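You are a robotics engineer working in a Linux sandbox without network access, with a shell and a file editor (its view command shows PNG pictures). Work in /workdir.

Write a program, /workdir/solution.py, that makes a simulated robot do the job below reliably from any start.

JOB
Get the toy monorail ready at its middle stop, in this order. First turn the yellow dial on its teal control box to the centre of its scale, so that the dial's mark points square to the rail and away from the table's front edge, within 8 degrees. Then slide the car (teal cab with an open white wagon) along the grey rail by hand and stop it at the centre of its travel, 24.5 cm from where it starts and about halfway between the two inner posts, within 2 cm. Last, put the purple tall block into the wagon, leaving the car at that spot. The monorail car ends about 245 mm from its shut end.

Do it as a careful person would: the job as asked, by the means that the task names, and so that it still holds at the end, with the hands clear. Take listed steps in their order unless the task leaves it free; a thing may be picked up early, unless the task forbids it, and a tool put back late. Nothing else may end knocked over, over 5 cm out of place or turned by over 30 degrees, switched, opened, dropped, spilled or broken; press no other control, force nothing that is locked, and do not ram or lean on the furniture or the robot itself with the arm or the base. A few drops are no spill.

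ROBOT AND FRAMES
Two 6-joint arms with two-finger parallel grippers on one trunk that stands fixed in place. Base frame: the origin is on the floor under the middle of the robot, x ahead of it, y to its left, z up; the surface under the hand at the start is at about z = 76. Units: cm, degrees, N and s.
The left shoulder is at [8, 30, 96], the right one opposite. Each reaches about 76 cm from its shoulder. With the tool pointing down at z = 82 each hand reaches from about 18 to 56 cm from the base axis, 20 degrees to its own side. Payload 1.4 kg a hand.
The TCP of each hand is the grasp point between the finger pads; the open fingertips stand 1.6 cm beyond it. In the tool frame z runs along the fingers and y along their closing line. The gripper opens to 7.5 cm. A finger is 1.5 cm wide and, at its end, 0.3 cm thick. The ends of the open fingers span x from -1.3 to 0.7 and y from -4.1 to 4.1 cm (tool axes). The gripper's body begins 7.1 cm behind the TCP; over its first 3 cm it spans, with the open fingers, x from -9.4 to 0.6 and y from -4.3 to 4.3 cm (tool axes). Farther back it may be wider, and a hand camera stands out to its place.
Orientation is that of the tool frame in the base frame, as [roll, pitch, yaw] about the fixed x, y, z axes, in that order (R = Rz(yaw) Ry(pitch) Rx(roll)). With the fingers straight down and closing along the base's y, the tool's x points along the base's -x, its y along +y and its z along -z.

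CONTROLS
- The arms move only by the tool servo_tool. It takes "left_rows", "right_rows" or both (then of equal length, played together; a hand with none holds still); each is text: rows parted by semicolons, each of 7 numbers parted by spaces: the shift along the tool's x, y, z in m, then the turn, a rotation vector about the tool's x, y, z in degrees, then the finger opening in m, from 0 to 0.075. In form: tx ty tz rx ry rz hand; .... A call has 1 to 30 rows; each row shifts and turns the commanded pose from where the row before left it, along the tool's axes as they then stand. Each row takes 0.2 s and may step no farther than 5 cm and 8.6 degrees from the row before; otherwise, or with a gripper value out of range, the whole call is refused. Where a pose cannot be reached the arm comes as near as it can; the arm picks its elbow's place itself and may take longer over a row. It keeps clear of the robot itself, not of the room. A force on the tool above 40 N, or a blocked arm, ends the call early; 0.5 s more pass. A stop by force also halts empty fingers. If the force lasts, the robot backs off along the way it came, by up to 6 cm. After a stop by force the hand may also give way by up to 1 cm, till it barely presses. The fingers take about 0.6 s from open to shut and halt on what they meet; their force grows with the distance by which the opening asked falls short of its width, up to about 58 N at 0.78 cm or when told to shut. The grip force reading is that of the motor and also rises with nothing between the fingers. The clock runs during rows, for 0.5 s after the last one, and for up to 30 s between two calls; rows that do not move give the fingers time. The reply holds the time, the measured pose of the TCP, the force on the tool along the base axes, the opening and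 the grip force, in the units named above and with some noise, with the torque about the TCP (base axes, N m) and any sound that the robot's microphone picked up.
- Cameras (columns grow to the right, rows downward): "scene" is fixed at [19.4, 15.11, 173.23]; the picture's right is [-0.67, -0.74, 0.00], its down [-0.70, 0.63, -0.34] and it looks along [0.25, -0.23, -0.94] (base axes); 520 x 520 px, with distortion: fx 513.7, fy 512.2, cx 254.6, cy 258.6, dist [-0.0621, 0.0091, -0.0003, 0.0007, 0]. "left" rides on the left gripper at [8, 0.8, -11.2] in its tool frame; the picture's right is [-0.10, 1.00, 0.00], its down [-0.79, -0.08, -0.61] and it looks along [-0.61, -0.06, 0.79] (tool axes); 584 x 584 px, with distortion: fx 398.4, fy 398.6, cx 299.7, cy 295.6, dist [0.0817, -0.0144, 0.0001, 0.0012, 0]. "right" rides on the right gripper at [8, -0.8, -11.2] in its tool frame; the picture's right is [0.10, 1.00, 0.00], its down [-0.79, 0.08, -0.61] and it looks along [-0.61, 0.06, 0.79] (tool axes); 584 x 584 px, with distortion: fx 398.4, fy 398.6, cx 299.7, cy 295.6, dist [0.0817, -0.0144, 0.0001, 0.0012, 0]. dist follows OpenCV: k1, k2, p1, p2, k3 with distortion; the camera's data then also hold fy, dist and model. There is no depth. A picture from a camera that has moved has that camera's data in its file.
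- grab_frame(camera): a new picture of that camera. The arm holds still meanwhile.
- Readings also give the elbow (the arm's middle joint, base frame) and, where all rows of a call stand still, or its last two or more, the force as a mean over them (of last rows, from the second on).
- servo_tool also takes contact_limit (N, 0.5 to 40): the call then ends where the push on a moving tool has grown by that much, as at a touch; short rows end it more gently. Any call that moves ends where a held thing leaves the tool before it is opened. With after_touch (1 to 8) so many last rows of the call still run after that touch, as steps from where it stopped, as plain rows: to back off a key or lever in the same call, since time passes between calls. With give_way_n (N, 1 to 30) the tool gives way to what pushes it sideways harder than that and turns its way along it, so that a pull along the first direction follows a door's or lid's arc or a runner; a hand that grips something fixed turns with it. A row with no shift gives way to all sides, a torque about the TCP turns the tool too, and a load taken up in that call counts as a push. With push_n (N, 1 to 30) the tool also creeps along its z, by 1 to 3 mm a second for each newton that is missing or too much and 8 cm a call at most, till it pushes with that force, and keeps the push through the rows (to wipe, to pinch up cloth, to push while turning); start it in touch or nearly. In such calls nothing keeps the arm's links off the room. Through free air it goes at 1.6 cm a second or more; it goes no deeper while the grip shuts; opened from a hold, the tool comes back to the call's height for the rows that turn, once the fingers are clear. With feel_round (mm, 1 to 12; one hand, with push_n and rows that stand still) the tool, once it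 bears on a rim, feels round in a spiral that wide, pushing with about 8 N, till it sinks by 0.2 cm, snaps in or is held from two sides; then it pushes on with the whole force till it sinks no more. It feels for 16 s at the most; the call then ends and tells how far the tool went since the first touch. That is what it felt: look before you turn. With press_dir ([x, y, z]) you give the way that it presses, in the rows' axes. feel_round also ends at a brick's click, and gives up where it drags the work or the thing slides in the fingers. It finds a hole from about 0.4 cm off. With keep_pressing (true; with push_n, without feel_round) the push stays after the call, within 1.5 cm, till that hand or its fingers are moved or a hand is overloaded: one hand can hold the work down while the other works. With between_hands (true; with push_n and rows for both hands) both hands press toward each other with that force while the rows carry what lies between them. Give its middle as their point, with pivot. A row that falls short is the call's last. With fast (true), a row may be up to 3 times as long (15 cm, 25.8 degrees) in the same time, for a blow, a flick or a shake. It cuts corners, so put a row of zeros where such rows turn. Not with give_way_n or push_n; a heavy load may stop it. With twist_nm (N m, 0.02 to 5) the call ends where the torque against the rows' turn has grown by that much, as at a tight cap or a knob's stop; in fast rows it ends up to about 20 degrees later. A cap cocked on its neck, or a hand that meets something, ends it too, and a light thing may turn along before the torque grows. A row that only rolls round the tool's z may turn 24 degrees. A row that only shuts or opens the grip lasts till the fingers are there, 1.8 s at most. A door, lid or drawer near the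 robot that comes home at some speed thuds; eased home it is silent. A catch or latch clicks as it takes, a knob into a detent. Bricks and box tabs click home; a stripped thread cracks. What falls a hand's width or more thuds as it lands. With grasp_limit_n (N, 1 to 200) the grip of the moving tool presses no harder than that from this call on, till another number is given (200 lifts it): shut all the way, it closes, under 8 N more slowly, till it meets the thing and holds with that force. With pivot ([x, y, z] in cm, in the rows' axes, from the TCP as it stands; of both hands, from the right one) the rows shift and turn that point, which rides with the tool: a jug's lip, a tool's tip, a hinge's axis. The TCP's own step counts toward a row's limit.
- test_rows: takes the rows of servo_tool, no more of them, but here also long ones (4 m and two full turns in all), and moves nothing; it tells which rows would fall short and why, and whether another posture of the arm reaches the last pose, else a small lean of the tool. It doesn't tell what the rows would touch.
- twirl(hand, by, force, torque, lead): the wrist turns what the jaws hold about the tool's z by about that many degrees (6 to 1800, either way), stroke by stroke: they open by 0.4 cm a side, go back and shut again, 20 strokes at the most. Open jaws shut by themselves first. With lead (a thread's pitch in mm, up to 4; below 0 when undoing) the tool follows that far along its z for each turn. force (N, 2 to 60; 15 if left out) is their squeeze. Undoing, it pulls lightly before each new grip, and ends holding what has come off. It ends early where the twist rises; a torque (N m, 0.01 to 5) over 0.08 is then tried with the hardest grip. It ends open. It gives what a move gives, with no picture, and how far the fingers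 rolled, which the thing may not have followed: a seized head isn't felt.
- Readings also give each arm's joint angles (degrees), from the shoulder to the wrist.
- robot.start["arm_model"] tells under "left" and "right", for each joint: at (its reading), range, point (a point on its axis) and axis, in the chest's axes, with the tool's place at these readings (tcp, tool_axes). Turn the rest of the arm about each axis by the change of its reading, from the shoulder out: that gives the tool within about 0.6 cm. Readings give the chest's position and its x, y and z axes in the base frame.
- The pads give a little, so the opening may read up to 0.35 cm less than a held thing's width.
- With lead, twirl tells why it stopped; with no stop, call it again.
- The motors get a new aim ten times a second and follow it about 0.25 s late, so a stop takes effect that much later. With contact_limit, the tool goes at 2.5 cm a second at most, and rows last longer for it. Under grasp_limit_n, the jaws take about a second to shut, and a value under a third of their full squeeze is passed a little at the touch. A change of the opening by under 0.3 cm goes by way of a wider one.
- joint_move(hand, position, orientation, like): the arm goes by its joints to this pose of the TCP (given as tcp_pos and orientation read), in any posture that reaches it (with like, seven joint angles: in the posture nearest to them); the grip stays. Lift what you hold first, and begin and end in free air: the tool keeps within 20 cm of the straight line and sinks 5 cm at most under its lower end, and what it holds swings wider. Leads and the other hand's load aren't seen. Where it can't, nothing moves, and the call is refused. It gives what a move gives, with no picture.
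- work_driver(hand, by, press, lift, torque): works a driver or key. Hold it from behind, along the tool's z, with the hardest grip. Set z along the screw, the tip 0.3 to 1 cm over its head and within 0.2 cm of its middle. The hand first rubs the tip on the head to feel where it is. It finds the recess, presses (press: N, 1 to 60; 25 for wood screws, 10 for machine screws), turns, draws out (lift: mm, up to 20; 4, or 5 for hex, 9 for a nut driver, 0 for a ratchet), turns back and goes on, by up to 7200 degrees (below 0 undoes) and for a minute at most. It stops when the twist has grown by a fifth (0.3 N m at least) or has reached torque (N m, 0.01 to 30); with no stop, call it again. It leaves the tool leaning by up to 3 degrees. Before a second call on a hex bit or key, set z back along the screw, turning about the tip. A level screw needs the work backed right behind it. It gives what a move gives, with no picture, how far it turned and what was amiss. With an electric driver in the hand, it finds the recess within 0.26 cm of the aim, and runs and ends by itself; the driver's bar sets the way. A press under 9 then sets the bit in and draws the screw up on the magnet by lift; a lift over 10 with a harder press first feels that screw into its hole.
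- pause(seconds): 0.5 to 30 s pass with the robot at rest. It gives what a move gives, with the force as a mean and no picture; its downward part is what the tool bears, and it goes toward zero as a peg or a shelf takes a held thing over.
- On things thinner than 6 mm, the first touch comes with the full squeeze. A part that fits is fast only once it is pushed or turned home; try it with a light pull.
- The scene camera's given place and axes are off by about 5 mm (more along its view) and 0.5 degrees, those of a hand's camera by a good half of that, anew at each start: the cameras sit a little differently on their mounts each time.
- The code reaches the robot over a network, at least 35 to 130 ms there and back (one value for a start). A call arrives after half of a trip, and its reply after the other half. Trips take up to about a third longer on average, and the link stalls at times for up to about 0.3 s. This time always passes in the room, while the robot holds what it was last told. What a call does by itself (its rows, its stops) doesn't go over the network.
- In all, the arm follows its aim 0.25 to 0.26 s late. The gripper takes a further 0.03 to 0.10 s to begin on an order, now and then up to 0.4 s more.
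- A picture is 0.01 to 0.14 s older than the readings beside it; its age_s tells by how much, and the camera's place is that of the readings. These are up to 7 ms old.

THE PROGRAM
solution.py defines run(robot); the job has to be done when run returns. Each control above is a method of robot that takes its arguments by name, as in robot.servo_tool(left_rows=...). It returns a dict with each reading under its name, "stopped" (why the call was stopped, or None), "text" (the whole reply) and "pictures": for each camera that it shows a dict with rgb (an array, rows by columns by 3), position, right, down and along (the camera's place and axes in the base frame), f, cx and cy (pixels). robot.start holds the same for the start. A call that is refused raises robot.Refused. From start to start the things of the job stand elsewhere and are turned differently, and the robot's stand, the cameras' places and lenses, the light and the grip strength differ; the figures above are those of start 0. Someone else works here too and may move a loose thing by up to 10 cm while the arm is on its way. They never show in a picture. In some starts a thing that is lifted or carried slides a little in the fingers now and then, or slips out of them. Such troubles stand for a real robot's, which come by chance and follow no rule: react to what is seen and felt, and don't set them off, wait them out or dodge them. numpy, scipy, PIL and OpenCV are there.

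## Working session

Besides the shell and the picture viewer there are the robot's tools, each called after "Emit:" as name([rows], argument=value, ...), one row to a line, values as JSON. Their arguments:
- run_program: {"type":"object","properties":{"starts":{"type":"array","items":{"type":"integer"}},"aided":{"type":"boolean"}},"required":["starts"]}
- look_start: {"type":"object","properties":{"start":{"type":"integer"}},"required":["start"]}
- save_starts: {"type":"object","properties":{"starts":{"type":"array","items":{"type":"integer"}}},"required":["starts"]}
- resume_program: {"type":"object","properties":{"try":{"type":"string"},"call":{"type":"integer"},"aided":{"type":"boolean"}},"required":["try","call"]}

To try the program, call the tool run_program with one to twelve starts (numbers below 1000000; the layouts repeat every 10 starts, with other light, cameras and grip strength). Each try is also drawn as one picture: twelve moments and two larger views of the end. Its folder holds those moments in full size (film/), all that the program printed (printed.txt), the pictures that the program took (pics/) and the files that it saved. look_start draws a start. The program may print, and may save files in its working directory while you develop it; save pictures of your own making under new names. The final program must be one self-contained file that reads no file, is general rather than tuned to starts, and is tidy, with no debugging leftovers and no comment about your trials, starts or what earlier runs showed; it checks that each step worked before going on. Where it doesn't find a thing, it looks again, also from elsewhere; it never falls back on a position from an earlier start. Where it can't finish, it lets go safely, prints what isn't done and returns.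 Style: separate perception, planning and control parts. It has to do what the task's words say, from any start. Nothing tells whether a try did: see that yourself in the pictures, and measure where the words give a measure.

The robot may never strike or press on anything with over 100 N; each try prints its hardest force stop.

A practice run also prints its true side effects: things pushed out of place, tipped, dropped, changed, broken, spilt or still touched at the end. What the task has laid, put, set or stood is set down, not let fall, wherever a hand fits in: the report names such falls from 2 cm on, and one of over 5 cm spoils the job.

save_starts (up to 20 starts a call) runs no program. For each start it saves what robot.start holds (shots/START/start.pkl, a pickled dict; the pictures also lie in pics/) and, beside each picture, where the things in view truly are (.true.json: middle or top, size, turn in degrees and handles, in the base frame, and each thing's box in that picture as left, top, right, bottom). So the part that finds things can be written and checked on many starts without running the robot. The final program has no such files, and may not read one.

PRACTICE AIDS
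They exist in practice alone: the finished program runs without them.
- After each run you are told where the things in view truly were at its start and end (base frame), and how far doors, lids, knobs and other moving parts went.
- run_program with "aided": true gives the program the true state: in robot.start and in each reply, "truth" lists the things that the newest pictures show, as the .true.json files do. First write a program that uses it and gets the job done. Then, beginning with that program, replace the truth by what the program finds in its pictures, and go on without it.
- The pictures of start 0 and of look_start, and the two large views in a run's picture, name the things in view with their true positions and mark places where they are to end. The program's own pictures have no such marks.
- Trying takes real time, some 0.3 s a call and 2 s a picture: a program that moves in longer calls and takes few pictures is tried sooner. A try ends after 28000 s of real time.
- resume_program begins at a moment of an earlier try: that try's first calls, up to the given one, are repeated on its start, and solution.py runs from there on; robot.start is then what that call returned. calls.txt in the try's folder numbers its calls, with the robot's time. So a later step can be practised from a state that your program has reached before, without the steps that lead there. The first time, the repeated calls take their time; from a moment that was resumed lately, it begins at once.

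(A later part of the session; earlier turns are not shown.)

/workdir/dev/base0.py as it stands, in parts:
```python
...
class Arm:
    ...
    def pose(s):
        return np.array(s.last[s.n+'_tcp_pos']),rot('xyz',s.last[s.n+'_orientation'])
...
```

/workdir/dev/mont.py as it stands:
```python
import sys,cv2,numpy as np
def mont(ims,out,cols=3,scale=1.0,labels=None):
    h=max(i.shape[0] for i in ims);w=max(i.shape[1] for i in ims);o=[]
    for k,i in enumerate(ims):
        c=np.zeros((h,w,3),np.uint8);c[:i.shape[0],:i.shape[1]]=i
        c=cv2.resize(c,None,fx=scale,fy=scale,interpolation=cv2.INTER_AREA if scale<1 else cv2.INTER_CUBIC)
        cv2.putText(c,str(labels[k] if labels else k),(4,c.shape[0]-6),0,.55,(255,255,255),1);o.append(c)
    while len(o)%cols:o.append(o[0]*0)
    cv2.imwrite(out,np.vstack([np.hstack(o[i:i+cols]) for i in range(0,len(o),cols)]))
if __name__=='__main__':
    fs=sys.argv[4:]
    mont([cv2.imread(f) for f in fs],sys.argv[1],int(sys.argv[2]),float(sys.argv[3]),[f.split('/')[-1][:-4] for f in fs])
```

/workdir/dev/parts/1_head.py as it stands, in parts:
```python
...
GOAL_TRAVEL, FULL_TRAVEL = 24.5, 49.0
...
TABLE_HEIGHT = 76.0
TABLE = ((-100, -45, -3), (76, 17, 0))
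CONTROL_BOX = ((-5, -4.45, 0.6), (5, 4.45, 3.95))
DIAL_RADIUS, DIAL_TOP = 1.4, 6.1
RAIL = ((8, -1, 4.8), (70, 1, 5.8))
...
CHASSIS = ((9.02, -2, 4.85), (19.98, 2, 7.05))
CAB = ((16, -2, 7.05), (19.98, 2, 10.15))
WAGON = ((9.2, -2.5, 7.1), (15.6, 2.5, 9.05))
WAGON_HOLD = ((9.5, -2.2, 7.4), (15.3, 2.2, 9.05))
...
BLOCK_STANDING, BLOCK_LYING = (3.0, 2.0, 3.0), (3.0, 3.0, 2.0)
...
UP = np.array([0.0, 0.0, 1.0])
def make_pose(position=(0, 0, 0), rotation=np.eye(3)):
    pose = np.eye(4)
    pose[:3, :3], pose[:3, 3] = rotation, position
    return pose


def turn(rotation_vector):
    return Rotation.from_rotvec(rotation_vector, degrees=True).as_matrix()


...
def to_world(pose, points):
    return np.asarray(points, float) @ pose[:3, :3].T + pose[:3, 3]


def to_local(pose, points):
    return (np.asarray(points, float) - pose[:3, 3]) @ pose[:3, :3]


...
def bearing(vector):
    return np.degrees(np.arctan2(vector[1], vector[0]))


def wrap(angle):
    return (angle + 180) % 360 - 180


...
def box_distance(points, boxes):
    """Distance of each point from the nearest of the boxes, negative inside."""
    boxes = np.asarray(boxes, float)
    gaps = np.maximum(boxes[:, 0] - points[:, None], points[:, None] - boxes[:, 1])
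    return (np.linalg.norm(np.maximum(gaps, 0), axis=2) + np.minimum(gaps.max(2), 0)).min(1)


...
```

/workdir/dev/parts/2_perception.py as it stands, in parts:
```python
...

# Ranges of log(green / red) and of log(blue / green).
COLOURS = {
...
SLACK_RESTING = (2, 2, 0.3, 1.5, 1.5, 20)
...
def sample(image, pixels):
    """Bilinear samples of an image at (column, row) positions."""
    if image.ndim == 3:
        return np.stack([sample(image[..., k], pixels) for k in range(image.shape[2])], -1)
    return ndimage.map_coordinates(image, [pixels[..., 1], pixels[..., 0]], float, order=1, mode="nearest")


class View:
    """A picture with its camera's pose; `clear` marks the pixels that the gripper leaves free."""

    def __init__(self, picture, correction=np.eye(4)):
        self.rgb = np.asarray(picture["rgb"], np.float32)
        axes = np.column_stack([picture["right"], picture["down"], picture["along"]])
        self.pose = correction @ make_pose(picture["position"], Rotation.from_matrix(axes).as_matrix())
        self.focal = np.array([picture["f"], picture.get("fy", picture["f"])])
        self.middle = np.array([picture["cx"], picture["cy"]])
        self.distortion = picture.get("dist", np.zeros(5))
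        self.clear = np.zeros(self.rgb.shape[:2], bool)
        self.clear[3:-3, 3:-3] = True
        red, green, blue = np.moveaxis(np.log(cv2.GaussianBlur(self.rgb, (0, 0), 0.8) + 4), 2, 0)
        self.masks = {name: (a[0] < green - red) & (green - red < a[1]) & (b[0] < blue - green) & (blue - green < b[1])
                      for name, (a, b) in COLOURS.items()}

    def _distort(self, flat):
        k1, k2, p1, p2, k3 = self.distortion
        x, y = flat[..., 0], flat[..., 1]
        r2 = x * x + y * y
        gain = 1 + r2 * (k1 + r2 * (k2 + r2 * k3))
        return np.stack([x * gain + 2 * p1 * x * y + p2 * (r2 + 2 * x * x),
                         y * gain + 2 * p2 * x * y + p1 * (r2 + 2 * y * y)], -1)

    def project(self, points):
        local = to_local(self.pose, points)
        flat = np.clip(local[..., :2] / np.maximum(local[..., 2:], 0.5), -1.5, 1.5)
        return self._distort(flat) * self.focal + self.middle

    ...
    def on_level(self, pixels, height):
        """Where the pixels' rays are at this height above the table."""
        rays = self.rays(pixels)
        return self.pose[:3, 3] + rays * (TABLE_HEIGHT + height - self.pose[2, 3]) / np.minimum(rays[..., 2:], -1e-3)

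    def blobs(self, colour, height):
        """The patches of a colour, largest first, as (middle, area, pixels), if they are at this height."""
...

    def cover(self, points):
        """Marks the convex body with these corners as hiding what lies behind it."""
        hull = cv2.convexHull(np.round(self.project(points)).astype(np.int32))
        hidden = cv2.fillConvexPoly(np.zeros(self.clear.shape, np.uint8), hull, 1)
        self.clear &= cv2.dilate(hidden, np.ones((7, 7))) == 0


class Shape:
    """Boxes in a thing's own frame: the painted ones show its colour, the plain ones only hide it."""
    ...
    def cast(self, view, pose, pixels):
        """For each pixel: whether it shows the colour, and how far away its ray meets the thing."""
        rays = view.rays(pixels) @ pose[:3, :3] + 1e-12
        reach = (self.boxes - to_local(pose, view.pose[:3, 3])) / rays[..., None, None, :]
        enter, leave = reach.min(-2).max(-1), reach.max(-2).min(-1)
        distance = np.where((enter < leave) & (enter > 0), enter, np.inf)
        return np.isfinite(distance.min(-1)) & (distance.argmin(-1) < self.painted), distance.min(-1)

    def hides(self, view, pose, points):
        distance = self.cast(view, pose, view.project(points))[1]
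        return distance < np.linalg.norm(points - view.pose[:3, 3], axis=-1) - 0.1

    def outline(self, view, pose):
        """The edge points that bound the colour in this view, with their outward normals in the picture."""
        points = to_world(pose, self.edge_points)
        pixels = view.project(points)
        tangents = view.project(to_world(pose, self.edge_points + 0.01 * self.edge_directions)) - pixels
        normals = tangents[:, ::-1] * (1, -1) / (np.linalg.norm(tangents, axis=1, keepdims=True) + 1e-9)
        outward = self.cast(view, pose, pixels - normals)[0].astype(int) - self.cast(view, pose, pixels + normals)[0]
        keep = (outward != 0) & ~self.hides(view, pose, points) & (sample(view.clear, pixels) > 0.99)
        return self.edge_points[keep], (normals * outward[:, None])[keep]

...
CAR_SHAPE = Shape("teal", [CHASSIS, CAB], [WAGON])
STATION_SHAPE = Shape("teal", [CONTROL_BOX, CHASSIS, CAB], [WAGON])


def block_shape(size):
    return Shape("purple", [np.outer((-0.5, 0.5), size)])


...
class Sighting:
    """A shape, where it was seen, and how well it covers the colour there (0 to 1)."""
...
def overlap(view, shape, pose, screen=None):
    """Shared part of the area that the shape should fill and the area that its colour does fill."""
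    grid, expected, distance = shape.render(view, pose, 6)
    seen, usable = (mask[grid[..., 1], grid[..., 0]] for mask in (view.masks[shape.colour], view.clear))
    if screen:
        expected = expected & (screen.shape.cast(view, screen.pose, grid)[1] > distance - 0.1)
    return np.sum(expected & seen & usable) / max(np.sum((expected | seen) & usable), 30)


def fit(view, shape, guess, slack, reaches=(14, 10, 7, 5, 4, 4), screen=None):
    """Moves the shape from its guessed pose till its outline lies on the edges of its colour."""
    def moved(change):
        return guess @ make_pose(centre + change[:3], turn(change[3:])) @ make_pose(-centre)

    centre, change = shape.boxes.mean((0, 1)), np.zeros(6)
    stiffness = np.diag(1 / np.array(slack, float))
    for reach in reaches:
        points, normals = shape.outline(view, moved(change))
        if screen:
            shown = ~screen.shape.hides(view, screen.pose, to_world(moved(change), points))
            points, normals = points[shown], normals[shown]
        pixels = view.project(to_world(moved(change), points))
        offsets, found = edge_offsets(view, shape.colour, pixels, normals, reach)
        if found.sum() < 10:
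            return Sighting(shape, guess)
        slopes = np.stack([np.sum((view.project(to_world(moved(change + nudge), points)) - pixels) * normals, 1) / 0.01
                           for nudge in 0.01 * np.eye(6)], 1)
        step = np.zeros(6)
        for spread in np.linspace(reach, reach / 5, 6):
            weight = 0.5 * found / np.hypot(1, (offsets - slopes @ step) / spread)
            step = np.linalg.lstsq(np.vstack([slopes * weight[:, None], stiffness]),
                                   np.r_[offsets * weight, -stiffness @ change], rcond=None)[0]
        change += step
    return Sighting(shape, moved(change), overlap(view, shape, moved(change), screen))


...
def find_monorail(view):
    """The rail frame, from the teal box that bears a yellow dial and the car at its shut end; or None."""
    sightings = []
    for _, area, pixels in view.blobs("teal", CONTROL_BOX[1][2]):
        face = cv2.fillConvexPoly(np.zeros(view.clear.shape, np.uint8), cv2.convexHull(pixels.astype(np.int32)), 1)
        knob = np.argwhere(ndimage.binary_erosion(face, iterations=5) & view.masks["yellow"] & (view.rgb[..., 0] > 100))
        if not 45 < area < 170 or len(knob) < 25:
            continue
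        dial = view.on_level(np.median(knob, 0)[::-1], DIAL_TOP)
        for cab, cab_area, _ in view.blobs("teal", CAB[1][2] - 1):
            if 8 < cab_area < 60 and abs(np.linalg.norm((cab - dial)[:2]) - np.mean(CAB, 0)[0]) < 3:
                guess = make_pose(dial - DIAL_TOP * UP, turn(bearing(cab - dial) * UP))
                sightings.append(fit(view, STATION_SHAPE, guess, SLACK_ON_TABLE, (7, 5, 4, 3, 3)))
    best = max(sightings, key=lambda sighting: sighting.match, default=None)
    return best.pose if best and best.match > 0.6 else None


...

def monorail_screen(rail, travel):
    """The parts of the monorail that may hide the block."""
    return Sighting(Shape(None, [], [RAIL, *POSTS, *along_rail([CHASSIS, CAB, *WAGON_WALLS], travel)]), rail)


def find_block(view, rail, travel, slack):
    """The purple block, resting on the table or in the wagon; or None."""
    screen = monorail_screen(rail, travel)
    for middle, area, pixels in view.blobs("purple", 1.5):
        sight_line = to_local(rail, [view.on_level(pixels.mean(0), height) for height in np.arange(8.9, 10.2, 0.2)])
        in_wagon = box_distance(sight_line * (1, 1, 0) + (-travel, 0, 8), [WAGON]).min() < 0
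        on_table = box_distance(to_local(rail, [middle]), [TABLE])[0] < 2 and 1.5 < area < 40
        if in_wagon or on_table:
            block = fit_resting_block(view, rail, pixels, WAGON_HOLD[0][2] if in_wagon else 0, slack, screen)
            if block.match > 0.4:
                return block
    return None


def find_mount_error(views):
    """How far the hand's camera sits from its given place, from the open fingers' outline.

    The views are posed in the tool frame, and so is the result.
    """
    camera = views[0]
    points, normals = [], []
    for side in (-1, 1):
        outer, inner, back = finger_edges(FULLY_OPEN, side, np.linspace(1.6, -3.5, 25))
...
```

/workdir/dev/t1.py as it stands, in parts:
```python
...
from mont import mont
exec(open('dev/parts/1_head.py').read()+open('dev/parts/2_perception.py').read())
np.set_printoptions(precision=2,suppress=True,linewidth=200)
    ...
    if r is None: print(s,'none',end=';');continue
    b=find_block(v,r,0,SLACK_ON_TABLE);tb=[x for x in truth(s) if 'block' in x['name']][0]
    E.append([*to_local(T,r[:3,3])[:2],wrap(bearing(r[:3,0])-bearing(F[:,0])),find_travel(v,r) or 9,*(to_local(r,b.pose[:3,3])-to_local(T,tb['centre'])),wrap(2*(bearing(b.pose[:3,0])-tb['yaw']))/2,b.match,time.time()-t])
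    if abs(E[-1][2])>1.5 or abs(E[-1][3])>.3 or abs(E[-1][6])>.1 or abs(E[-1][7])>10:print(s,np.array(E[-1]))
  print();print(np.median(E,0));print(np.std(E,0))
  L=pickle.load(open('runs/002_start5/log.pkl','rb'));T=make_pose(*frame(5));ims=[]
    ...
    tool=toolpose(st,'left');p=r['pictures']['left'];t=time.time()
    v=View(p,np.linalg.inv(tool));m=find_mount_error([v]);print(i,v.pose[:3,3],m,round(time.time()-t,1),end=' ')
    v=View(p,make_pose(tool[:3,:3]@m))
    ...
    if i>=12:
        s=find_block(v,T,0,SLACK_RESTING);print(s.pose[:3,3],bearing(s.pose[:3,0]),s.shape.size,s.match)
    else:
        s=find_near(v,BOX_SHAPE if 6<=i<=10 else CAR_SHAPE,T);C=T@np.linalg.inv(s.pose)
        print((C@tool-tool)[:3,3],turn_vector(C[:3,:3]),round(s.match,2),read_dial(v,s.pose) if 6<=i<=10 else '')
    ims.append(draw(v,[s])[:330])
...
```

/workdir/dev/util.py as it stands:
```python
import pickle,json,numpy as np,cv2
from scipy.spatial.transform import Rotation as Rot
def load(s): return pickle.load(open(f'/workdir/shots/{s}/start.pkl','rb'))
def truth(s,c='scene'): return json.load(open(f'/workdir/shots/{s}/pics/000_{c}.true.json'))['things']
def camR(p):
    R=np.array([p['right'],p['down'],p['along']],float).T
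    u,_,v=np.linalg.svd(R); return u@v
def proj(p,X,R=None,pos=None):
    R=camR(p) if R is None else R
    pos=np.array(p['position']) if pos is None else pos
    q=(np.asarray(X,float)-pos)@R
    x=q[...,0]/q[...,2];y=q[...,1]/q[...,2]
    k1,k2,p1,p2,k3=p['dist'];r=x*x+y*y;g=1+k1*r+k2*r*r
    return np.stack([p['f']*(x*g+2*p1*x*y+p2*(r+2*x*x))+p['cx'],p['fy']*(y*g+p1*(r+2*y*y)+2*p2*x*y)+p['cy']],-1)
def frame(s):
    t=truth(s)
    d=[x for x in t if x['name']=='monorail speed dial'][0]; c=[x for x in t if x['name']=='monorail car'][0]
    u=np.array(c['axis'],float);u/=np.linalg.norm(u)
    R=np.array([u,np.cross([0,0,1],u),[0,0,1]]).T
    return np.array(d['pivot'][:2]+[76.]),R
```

View /workdir/dev/a.png

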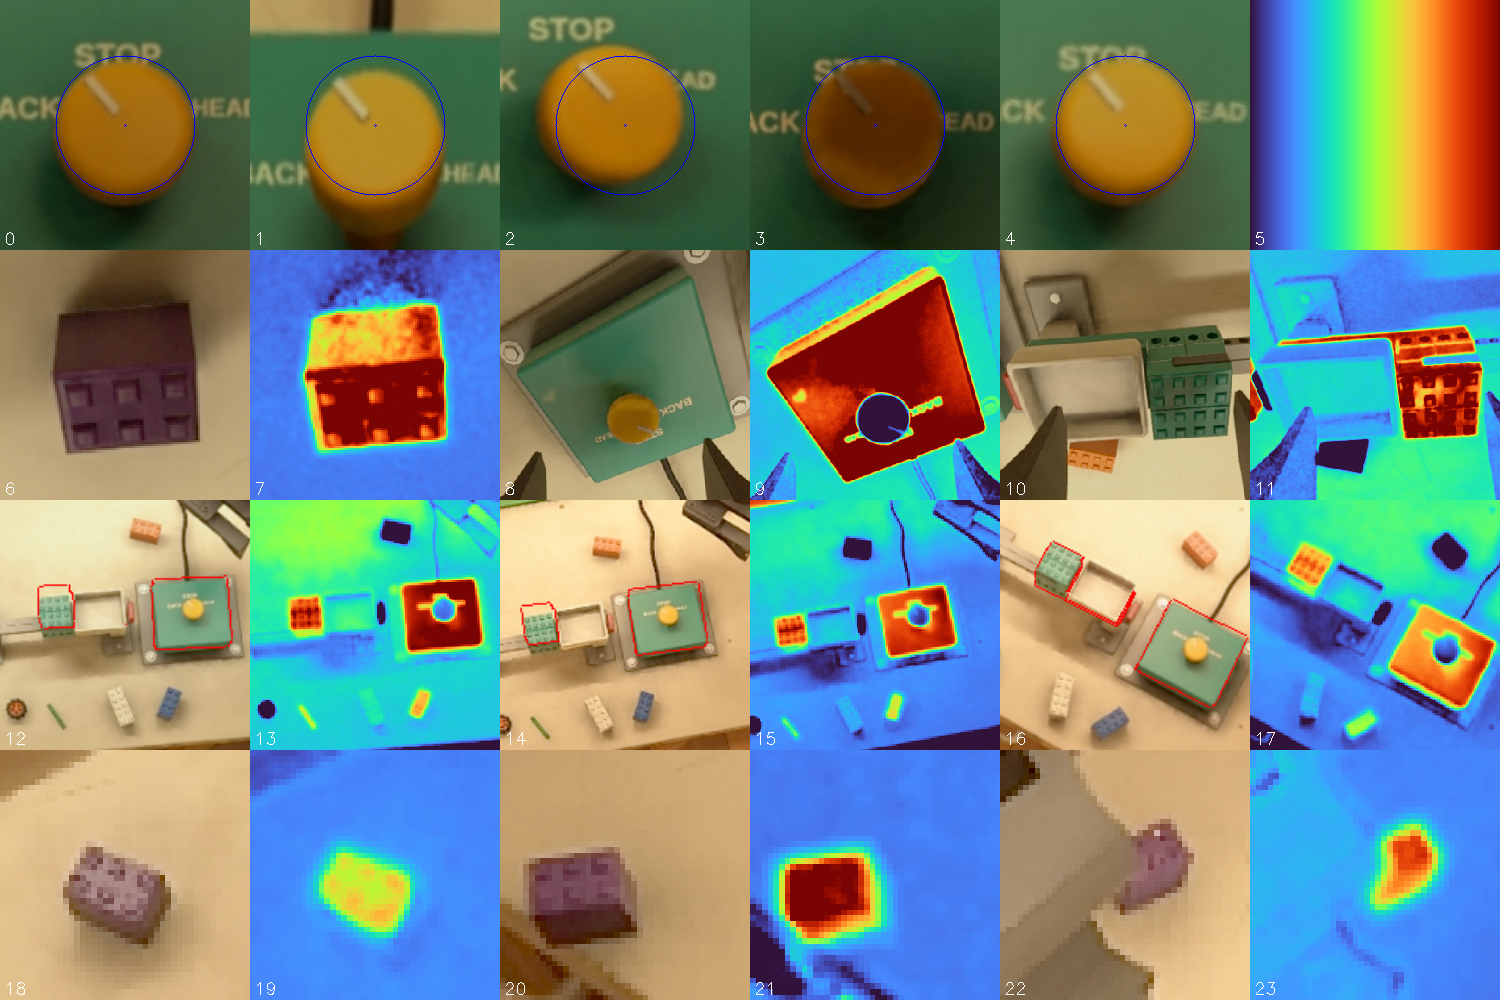

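```bash
cd /workdir && cat > dev/ed.py <<'E'
import re
def sub(path,old,new):
    s=open(path).read();assert s.count(old)==1,(s.count(old),old[:60]);open(path,'w').write(s.replace(old,new))
def between(path,a,b,new):
    s=open(path).read();i=s.index(a);j=s.index(b,i) if b else len(s);open(path,'w').write(s[:i]+new+s[j:])
H,P,PL,C,J=['/workdir/dev/parts/'+n+'.py' for n in('1_head','2_perception','3_planning','4_control','5_job')]
E
python3 - <<'E'
import sys;sys.path.insert(0,'/workdir/dev')
from ed import *
between(P,'# Ranges of log','SLACK_RESTING','''# Ranges of log(green / red) and of log(blue / green): the table's as seen, the others' relative to it.
TABLE_TINT = ((-0.55, 0.0), (-0.85, -0.3))
COLOURS = {
    "teal": ((0.27, 3.0), (-0.3, 0.45)),
    "yellow": ((-0.9, 0.3), (-5.0, -0.2)),
    "purple": ((-1.0, -0.03), (0.25, 1.6)),
}
# A face seen more aslant than this cosine mirrors its surroundings, so its colour tells nothing.
GRAZING = 0.27
# How far a fit may leave its guess: along, then about, the thing's own axes.
SLACK_FREE = (1.5, 1.5, 1.5, 2, 2, 2)
''')
between(P,'        red, green, blue = np.moveaxis','    def _distort','''        table = in_tint(self.rgb, TABLE_TINT) & (self.rgb[..., 0] > 70) & (self.rgb[..., 0] < 245)
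        white = np.median(self.rgb[table] / self.rgb[table][:, 1:2], 0) if table.any() else np.ones(3)
        self.balanced = (self.rgb / white).astype(np.float32)
        self.masks = {name: in_tint(self.balanced, ranges) for name, ranges in COLOURS.items()}
        for name in ("teal", "purple"):
            self.masks[name] &= self.rgb[..., 0] < 190

''')
sub(P,'class View:','''def in_tint(rgb, ranges):
    steps = np.diff(np.log(cv2.GaussianBlur(rgb, (0, 0), 0.8) + 4), axis=2)
    low, high = np.transpose(ranges)
    return np.all((low < steps) & (steps < high), axis=2)


class View:''')
sub(P,'    def cover(self','''    def top_face(self, colour, pixels, height):
        """The middle and the points of a patch's well-lit part, which from above is its top face."""
        glow = self.balanced[pixels[:, 1], pixels[:, 0]] @ {"teal": (-1, 1, 0), "purple": (0, -1, 1)}[colour]
        points = self.on_level(pixels[glow > 0.55 * np.percentile(glow, 80)], height)
        return points.mean(0), points

    def cover(self''')
between(P,'        """For each pixel: whether','    def hides','''        """For each pixel: whether it shows the colour (1, 0, or 0.5 for maybe), and the thing's distance."""
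        rays = view.rays(pixels) @ pose[:3, :3] + 1e-12
        reach = (self.boxes - to_local(pose, view.pose[:3, 3])) / rays[..., None, None, :]
        enter, leave = reach.min(-2).max(-1), reach.max(-2).min(-1)
        distances = np.where((enter < leave) & (enter > 0), enter, np.inf)
        box, distance = distances.argmin(-1), distances.min(-1)
        face = np.take_along_axis(reach.min(-2).argmax(-1), box[..., None], -1)
        facing = np.abs(np.take_along_axis(rays, face, -1)[..., 0])
        return (np.isfinite(distance) & (box < self.painted)) * np.where(facing > GRAZING, 1, 0.5), distance

''')
sub(P,'pixels - normals)[0].astype(int) -','pixels - normals)[0] -')
sub(P,'keep = (outward != 0)','keep = (np.abs(outward) == 1)')
sub(P,'STATION_SHAPE = Shape("teal", [CONTROL_BOX, CHASSIS, CAB], [WAGON])\n','')
between(P,'    if screen:\n        expected = expected','\n\ndef fit(','''    if screen:
        expected *= screen.shape.cast(view, screen.pose, grid)[1] > distance - 0.1
    return np.sum((expected > 0) & seen & usable) / max(np.sum(((expected == 1) | seen) & usable), 30)
''')
between(P,'    sightings = []\n    for _, area','def monorail_screen','''    patches = view.blobs("teal", CAB[1][2])
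    cabs = [view.top_face("teal", pixels, CAB[1][2])[0] for _, area, pixels in patches if 9 < area < 60]
    for _, area, pixels in patches:
        face = cv2.fillConvexPoly(np.zeros(view.clear.shape, np.uint8), cv2.convexHull(pixels.astype(np.int32)), 1)
        knob = ndimage.binary_erosion(face, iterations=5) & view.masks["yellow"] & (view.rgb[..., 0] > 130)
        if not 45 < area < 170 or knob.sum() < 25:
            continue
        dial = view.on_level(np.argwhere(knob).mean(0)[::-1], DIAL_TOP - 0.2)
        box_bearing = side_bearing(view.top_face("teal", pixels, CONTROL_BOX[1][2])[1])
        for cab in cabs:
            in_line = abs(wrap(4 * (bearing(cab - dial) - box_bearing))) / 4 < 10
            if in_line and abs(np.linalg.norm((cab - dial)[:2]) - np.mean(CAB, 0)[0]) < 1.5:
                return make_pose((*dial[:2], TABLE_HEIGHT), turn(bearing(cab - dial) * UP))
    return None


def side_bearing(points):
    """The bearing of a side of the smallest rectangle round these points."""
    return cv2.minAreaRect(points[:, :2].astype(np.float32))[2]


def find_cab(view, rail):
    """The middle of the cab's roof in the scene view; None if it isn't in plain sight."""
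    for _, area, pixels in view.blobs("teal", CAB[1][2]):
        middle, roof = view.top_face("teal", pixels, CAB[1][2])
        travel, aside, _ = to_local(rail, middle) - np.mean(CAB, 0)
        extent = np.sqrt(12) * to_local(rail, roof).std(0)[:2]
        if abs(aside) < 3 and -3 < travel < FULL_TRAVEL + 3 and np.allclose(extent, np.ptp(CAB, axis=0)[:2], atol=0.6):
            return middle
    return None


def read_dial(view, box):
    """The angle, counter-clockwise from above, from the scale's centre to the dial's mark; or None."""
    ticks = np.arange(-2.4, 2.4, 0.03)
    grid = np.stack(np.meshgrid(ticks, ticks, [DIAL_TOP]), -1)[:, :, 0]
    red, green, blue = np.moveaxis(sample(view.balanced, view.project(to_world(box, grid))), 2, 0)
    yellow = largest_region((red > 1.6 * blue + 5) & (red > 0.8 * green))
    if yellow.sum() < 3000:
        return None
    hull = cv2.convexHull(np.argwhere(yellow)[:, ::-1].astype(np.int32))
    knob = cv2.fillConvexPoly(np.zeros(yellow.shape, np.uint8), hull, 1) > 0
    face = ndimage.binary_erosion(knob, iterations=5)
    paleness = (blue - np.median(blue[face])) * face
    mark = largest_region(paleness > 0.45 * paleness.max())
    if paleness.max() < 10 or not 60 < mark.sum() < 600:
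        return None
    # Offsets across the line of sight are the same at any height, so the angle is taken from them.
    sight = bearing(-to_local(box, view.pose[:3, 3]))
    across = grid @ turn(sight * UP)[:, 1]
    offset = np.average(across[mark], weights=paleness[mark]) - across[knob].mean()
    by_place = wrap(sight + 90 + np.degrees(np.arcsin(np.clip(offset / DIAL_MARK_RADIUS, -1, 1))))
    long_axis = np.linalg.eigh(np.cov(grid[mark].T, aweights=paleness[mark]))[1][:, -1]
    by_slant = wrap(2 * (bearing(long_axis) + 90)) / 2
    return by_place, by_slant


def largest_region(mask):
    labels, count = ndimage.label(mask)
    return labels == 1 + np.bincount(labels.ravel())[1:].argmax() if count else mask


''')
between(P,'def find_block(','def find_mount_error','''def purple_patch(view, rail, travel):
    """The block's pixels and the height of what it rests on, the table or the wagon's floor; or None."""
    for middle, area, pixels in view.blobs("purple", 1.5):
        sight_line = to_local(rail, [view.on_level(pixels.mean(0), height) for height in np.arange(9.4, 10.5, 0.2)])
        if not 2 < area < 45:
            continue
        if box_distance(sight_line * (1, 1, 0) + (-travel, 0, 8), [WAGON]).min() < 0:
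            return pixels, WAGON_HOLD[0][2]
        if box_distance(to_local(rail, [middle]), [TABLE])[0] < 2.5:
            return pixels, 0.0
    return None


def spot_block(view, rail, travel):
    """The block's rough pose in the scene view; or None."""
    patch = purple_patch(view, rail, travel)
    if patch is None:
        return None
    middle, top = view.top_face("purple", patch[0], patch[1] + BLOCK_STANDING[2])
    rotation = max((turn((side_bearing(top) + extra) * UP) for extra in (0, 90)), key=lambda r: np.std(top @ r[:, 0]))
    return Sighting(block_shape(BLOCK_STANDING), make_pose(middle - BLOCK_STANDING[2] / 2 * UP, rotation))


def measure_block(view, rail, travel):
    """The block, standing or lying, that best explains the purple in a hand camera's view; or None."""
    patch = purple_patch(view, rail, travel)
    if patch is None:
        return None
    screen, sightings = monorail_screen(rail, travel), []
    for size in (BLOCK_STANDING, BLOCK_LYING):
        shape, centre = block_shape(size), view.on_level(patch[0].mean(0), patch[1] + size[2] / 2)
        guesses = [make_pose(centre, turn(yaw * UP)) for yaw in range(0, 90 if size[0] == size[1] else 180, 15)]
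        guesses.sort(key=lambda guess: -overlap(view, shape, guess, screen))
        sightings += [fit(view, shape, guess, SLACK_RESTING, screen=screen) for guess in guesses[:4]]
    best = max(sightings, key=lambda block: block.match + 0.01 * block.shape.size[2])
    return best if best.match > 0.6 else None


''')
sub(H,'DIAL_RADIUS, DIAL_TOP = 1.4, 6.1','DIAL_RADIUS, DIAL_MARK_RADIUS, DIAL_TOP = 1.4, 0.83, 6.1')
between('/workdir/dev/t1.py','    b=find_block(v,r,0','  print();','''    b=spot_block(v,r,0);tb=[x for x in truth(s) if 'block' in x['name']][0];c=find_cab(v,r)
    E.append([*to_local(T,r[:3,3])[:2],wrap(bearing(r[:3,0])-bearing(F[:,0])),9 if c is None else to_local(r,c)[0]-18,*(to_local(r,b.pose[:3,3])-to_local(T,tb['centre'])),wrap(2*(bearing(b.pose[:3,0])-tb['yaw']))/2,time.time()-t])
    if abs(E[-1][2])>1.5 or abs(E[-1][3])>.5 or max(np.abs(E[-1][4:7]))>.9 or abs(E[-1][7])>10:print(s,np.array(E[-1]))
''')
sub('/workdir/dev/t1.py','find_block(v,T,0,SLACK_RESTING)','measure_block(v,T,0)')
sub('/workdir/dev/t1.py',"print(i,v.pose[:3,3],m,round(time.time()-t,1),end=' ')","print(i,end=' ')")
sub('/workdir/dev/t1.py',"read_dial(v,s.pose) if","np.array(read_dial(v,s.pose)) if")
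E
python3 dev/t1.py
```

```text
5 none;6 none;15 [ 0.96  0.45 -3.46  9.   -0.95  1.26  0.    0.62  0.01]
16 none;22 [ 0.52 -0.26  0.37 -0.17 -0.29 -0.39  0.   13.55  0.01]
25 none;26 none;27 [ -0.14  -0.76   0.02  -0.22  -0.61  -0.22   0.   -17.03   0.01]
35 [-1.33  1.47 -4.48  9.   -1.06  2.59  0.   -6.9   0.01]
36 none;45 none;46 none;47 [-0.06  0.06 -1.61  0.25 -0.22  0.19  0.   -1.23  0.01]
55 none;56 none;
[ 0.12  0.04  0.29 -0.07 -0.23 -0.13  0.    0.04  0.01]
[0.7  0.61 0.95 1.78 0.28 0.45 0.   4.61 0.  ]
0 [ 0.57 -0.    0.36] [-0.75  0.08  0.3 ] 0.72 
1 [ 0.02 -0.01  1.01] [-2.14  2.44  1.04] 0.53 
2 [-0.95 -0.44  1.82] [ 0.83  0.13 -0.58] 0.31 
3 [-0.79 -0.36  1.81] [0.87 2.24 0.88] 0.19 
4 [-0.1   0.97  1.92] [0.89 0.24 0.39] 0.73 
5 [ 0.52 -0.25 -0.14] [ 1.12 -1.24  1.49] 0.66 
6 [ 0.   -0.27  0.38] [-1.1  -2.07  0.56] 0.89 [32.1  40.38]
7 [-0.37 -0.49  0.74] [-1.73 -1.66  0.23] 0.67 [28.39 40.63]
8 [-0.05 -0.68 -0.1 ] [-1.81 -1.82  0.17] 0.9 [ 1.23 40.26]
9 [-0.34 -0.48  0.24] [-1.54 -2.26  0.14] 0.88 [34.92 41.39]
10 [ 0.08 -0.34  0.37] [-1.66 -1.58 -0.15] 0.9 [26.14 40.36]
11 [-1.03  1.44  4.21] [ 1.99 -0.46 -0.4 ] 0.64 
12 [35.69 49.14 77.47] 74.3941599744699 [3. 2. 3.] 0.9426369863013698
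13 [36.34 49.26 77.46] 107.91173032673755 [3. 2. 3.] 0.6311030741410488
```

```bash
cd /workdir && cat > dev/t3.py <<'E'
import sys;sys.path.insert(0,'dev')
from t1 import *
L=pickle.load(open('runs/002_start5/log.pkl','rb'));L2=pickle.load(open('runs/005_start26/log.pkl','rb'))
def show(p,**k):
    v=View(p);print('white',(v.rgb/(v.balanced+1e-6)).max((0,1)),end=' ')
    for n,(x,y) in k.items():
        c=v.balanced[y-1:y+2,x-1:x+2].mean((0,1));print(n,c.astype(int),np.diff(np.log(c+4)),end='; ')
    print()
g=lambda i:L[i][1]['pictures']['left']
show(g(3),chassis=(200,63),cabside=(325,125),green=(430,135),wagon=(200,135),finger=(150,400))
show(g(2),chassis=(250,130),greenplate=(400,268),boxside=(60,45))
show(g(7),boxside=(300,75),boxtop=(260,150),dial=(315,200),dialside=(320,177),plate=(300,40))
show(g(9),boxside=(280,90),dial=(305,215),dialside=(310,192))
show(g(13),pside=(290,200),ptop=(290,235),shadow=(300,175))
show(g(12),pside=(295,138),ptop=(292,175))
show(L2[1][1]['pictures']['right'],pside=(450,140),blue=(410,20),boxside=(250,10))
show(load(4)['pictures']['right'],top=(400,200),side=(325,228))
show(load(6)['pictures']['left'],chassis=(270,288),blue=(150,70),bluetop=(118,95))
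E
python3 dev/t3.py
```

```text
white [1.28 1.   0.57] chassis [11 37 26] [ 1.   -0.31]; cabside [10 35 23] [ 0.97 -0.37]; green [ 47 100  45] [ 0.69 -0.73]; wagon [72 66 51] [-0.09 -0.23]; finger [18 14  8] [-0.21 -0.38]; 
white [1.22 1.   0.6 ] chassis [15 41 28] [ 0.85 -0.35]; greenplate [42 66 36] [ 0.41 -0.55]; boxside [ 6 17  8] [ 0.72 -0.5 ]; 
white [1.23 1.   0.59] boxside [14 30 19] [ 0.63 -0.38]; boxtop [ 49 104 116] [0.71 0.11]; dial [148 140  61] [-0.06 -0.79]; dialside [65 47  0] [-0.3  -2.56]; plate [14 13  7] [-0.05 -0.41]; 
white [1.28 1.   0.57] boxside [24 34 24] [ 0.32 -0.32]; dial [66 40  0] [-0.47 -2.26]; dialside [57 40  0] [-0.34 -2.35]; 
white [1.3  1.   0.56] pside [22 11 13] [-0.55  0.13]; ptop [25 13 32] [-0.55  0.75]; shadow [26 18  9] [-0.3  -0.53]; 
white [1.28 1.   0.58] pside [23 14 11] [-0.38 -0.2 ]; ptop [54 46 82] [-0.15  0.54]; 
white [1.36 1.   0.58] pside [49 31 74] [-0.41  0.78]; blue [15 18 28] [0.12 0.35]; boxside [ 49 121 137] [0.86 0.13]; 
white [1.42 1.   0.55] top [35 81 81] [0.76 0.01]; side [22 36 28] [ 0.44 -0.24]; 
white [1.36 1.   0.54] chassis [21 57 43] [ 0.87 -0.26]; blue [40 41 55] [0.02 0.26]; bluetop [ 40  58 123] [0.35 0.72]; 
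```

```bash
cd /workdir && python3 - <<'E'
import sys;sys.path.insert(0,'/workdir/dev')
from ed import *
between(P,'# Ranges of log','# A face seen','')
between(P,'def in_tint','class View:','''def white_balanced(rgb):
    """The picture with the beige table made grey."""
    red, green, blue = np.moveaxis(rgb, 2, 0)
    table = (70 < red) & (red < 245) & (0.58 * red < green) & (green < red) & (np.abs(blue - 0.58 * green) < 0.16 * green)
    return rgb / np.median(rgb[table] / green[table, None], 0) if table.any() else rgb


def colour_masks(balanced):
    red, green, blue = np.moveaxis(cv2.GaussianBlur(balanced, (0, 0), 0.8) + 4, 2, 0)
    purple = (blue * red > 1.15 * green ** 2) & (1.04 * green < red) & (red < 2.8 * green) & (green < 140)
    vivid = ndimage.binary_opening(purple & (blue * red > 1.5 * green ** 2) & (blue > 1.25 * green) & (blue > 0.75 * red))
    return {"teal": (green > 1.3 * red) & (red < 150) & (0.75 * green - 11 < blue) & (blue < 1.55 * green),
            "yellow": (red > 0.74 * green) & (green > 0.4 * red) & (blue < 0.82 * green),
            "purple": ndimage.binary_fill_holes(ndimage.binary_propagation(vivid, mask=purple))}


''')
between(P,'        table = in_tint','    def _distort','''        self.balanced = white_balanced(self.rgb)
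        self.masks = colour_masks(self.balanced)

''')
between(P,'    # Offsets across the line','\n\ndef largest_region','''    spreads, axes = np.linalg.eigh(np.cov(grid[mark].T, aweights=paleness[mark] - 0.4 * paleness.max()))
    return wrap(2 * (bearing(axes[:, 2]) + 90)) / 2 if spreads[2] > 4 * spreads[1] else None
''')
sub(H,'DIAL_RADIUS, DIAL_MARK_RADIUS, DIAL_TOP = 1.4, 0.83, 6.1','DIAL_RADIUS, DIAL_TOP = 1.4, 6.1')
sub(P,'yellow = largest_region((red > 1.6 * blue + 5) & (red > 0.8 * green))','yellow = largest_region((red > 1.3 * blue + 5) & (red > 0.74 * green))')
E
python3 dev/t1.py
```

```text
5 none;6 none;10 [-0.71 -1.22  1.14 -0.15 -0.33 -0.39  0.   12.41  0.01]
15 [ 0.97  0.44 -3.42  9.   -0.87  1.26  0.   59.16  0.01]
16 none;25 none;26 none;35 [-1.32  1.46 -4.45  9.   -1.06  2.57  0.   -4.04  0.01]
36 none;45 none;46 none;47 [-0.05  0.02 -1.53  0.24 -0.2   0.19  0.   -1.23  0.01]
55 none;56 none;
[ 0.12  0.03  0.23 -0.06 -0.21 -0.11  0.    0.25  0.01]
[0.7  0.61 0.94 1.78 0.28 0.44 0.   9.3  0.  ]
0 [0.54 0.04 0.44] [-0.98  0.1   0.31] 0.79 
1 [-0.03  0.01  0.47] [-1.41 -1.61  0.44] 0.81 
2 [-0.36 -0.11  1.15] [-1.22 -1.83 -0.1 ] 0.89 
3 [-0.52 -0.1   1.22] [-0.92 -2.08 -0.29] 0.89 
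4 [-0.06  0.62  1.58] [ 1.21 -0.34  0.28] 0.75 
5 [ 0.43 -0.32 -0.03] [ 1.21 -1.57  1.61] 0.7 
6 [ 0.   -0.27  0.38] [-1.1  -2.07  0.56] 0.9 40.24694820947508
7 [-0.88 -0.49  0.59] [-1.74 -3.61  0.29] 0.93 39.34240005932429
8 [-0.05 -0.7  -0.11] [-1.79 -1.84  0.19] 0.91 40.26967820283289
9 [-0.34 -0.48  0.24] [-1.54 -2.26  0.14] 0.91 41.113616534564756
10 [ 0.08 -0.34  0.36] [-1.67 -1.58 -0.15] 0.91 40.49047278668115
11 [-0.23 -0.23  1.24] [ 2.04 -2.4   1.4 ] 0.83 
12 [35.71 49.15 77.44] 75.01159088986518 [3. 2. 3.] 0.9918238993710692
13 [36.11 49.15 77.12] 74.23760053828694 [3. 2. 3.] 0.9756632317474239
```

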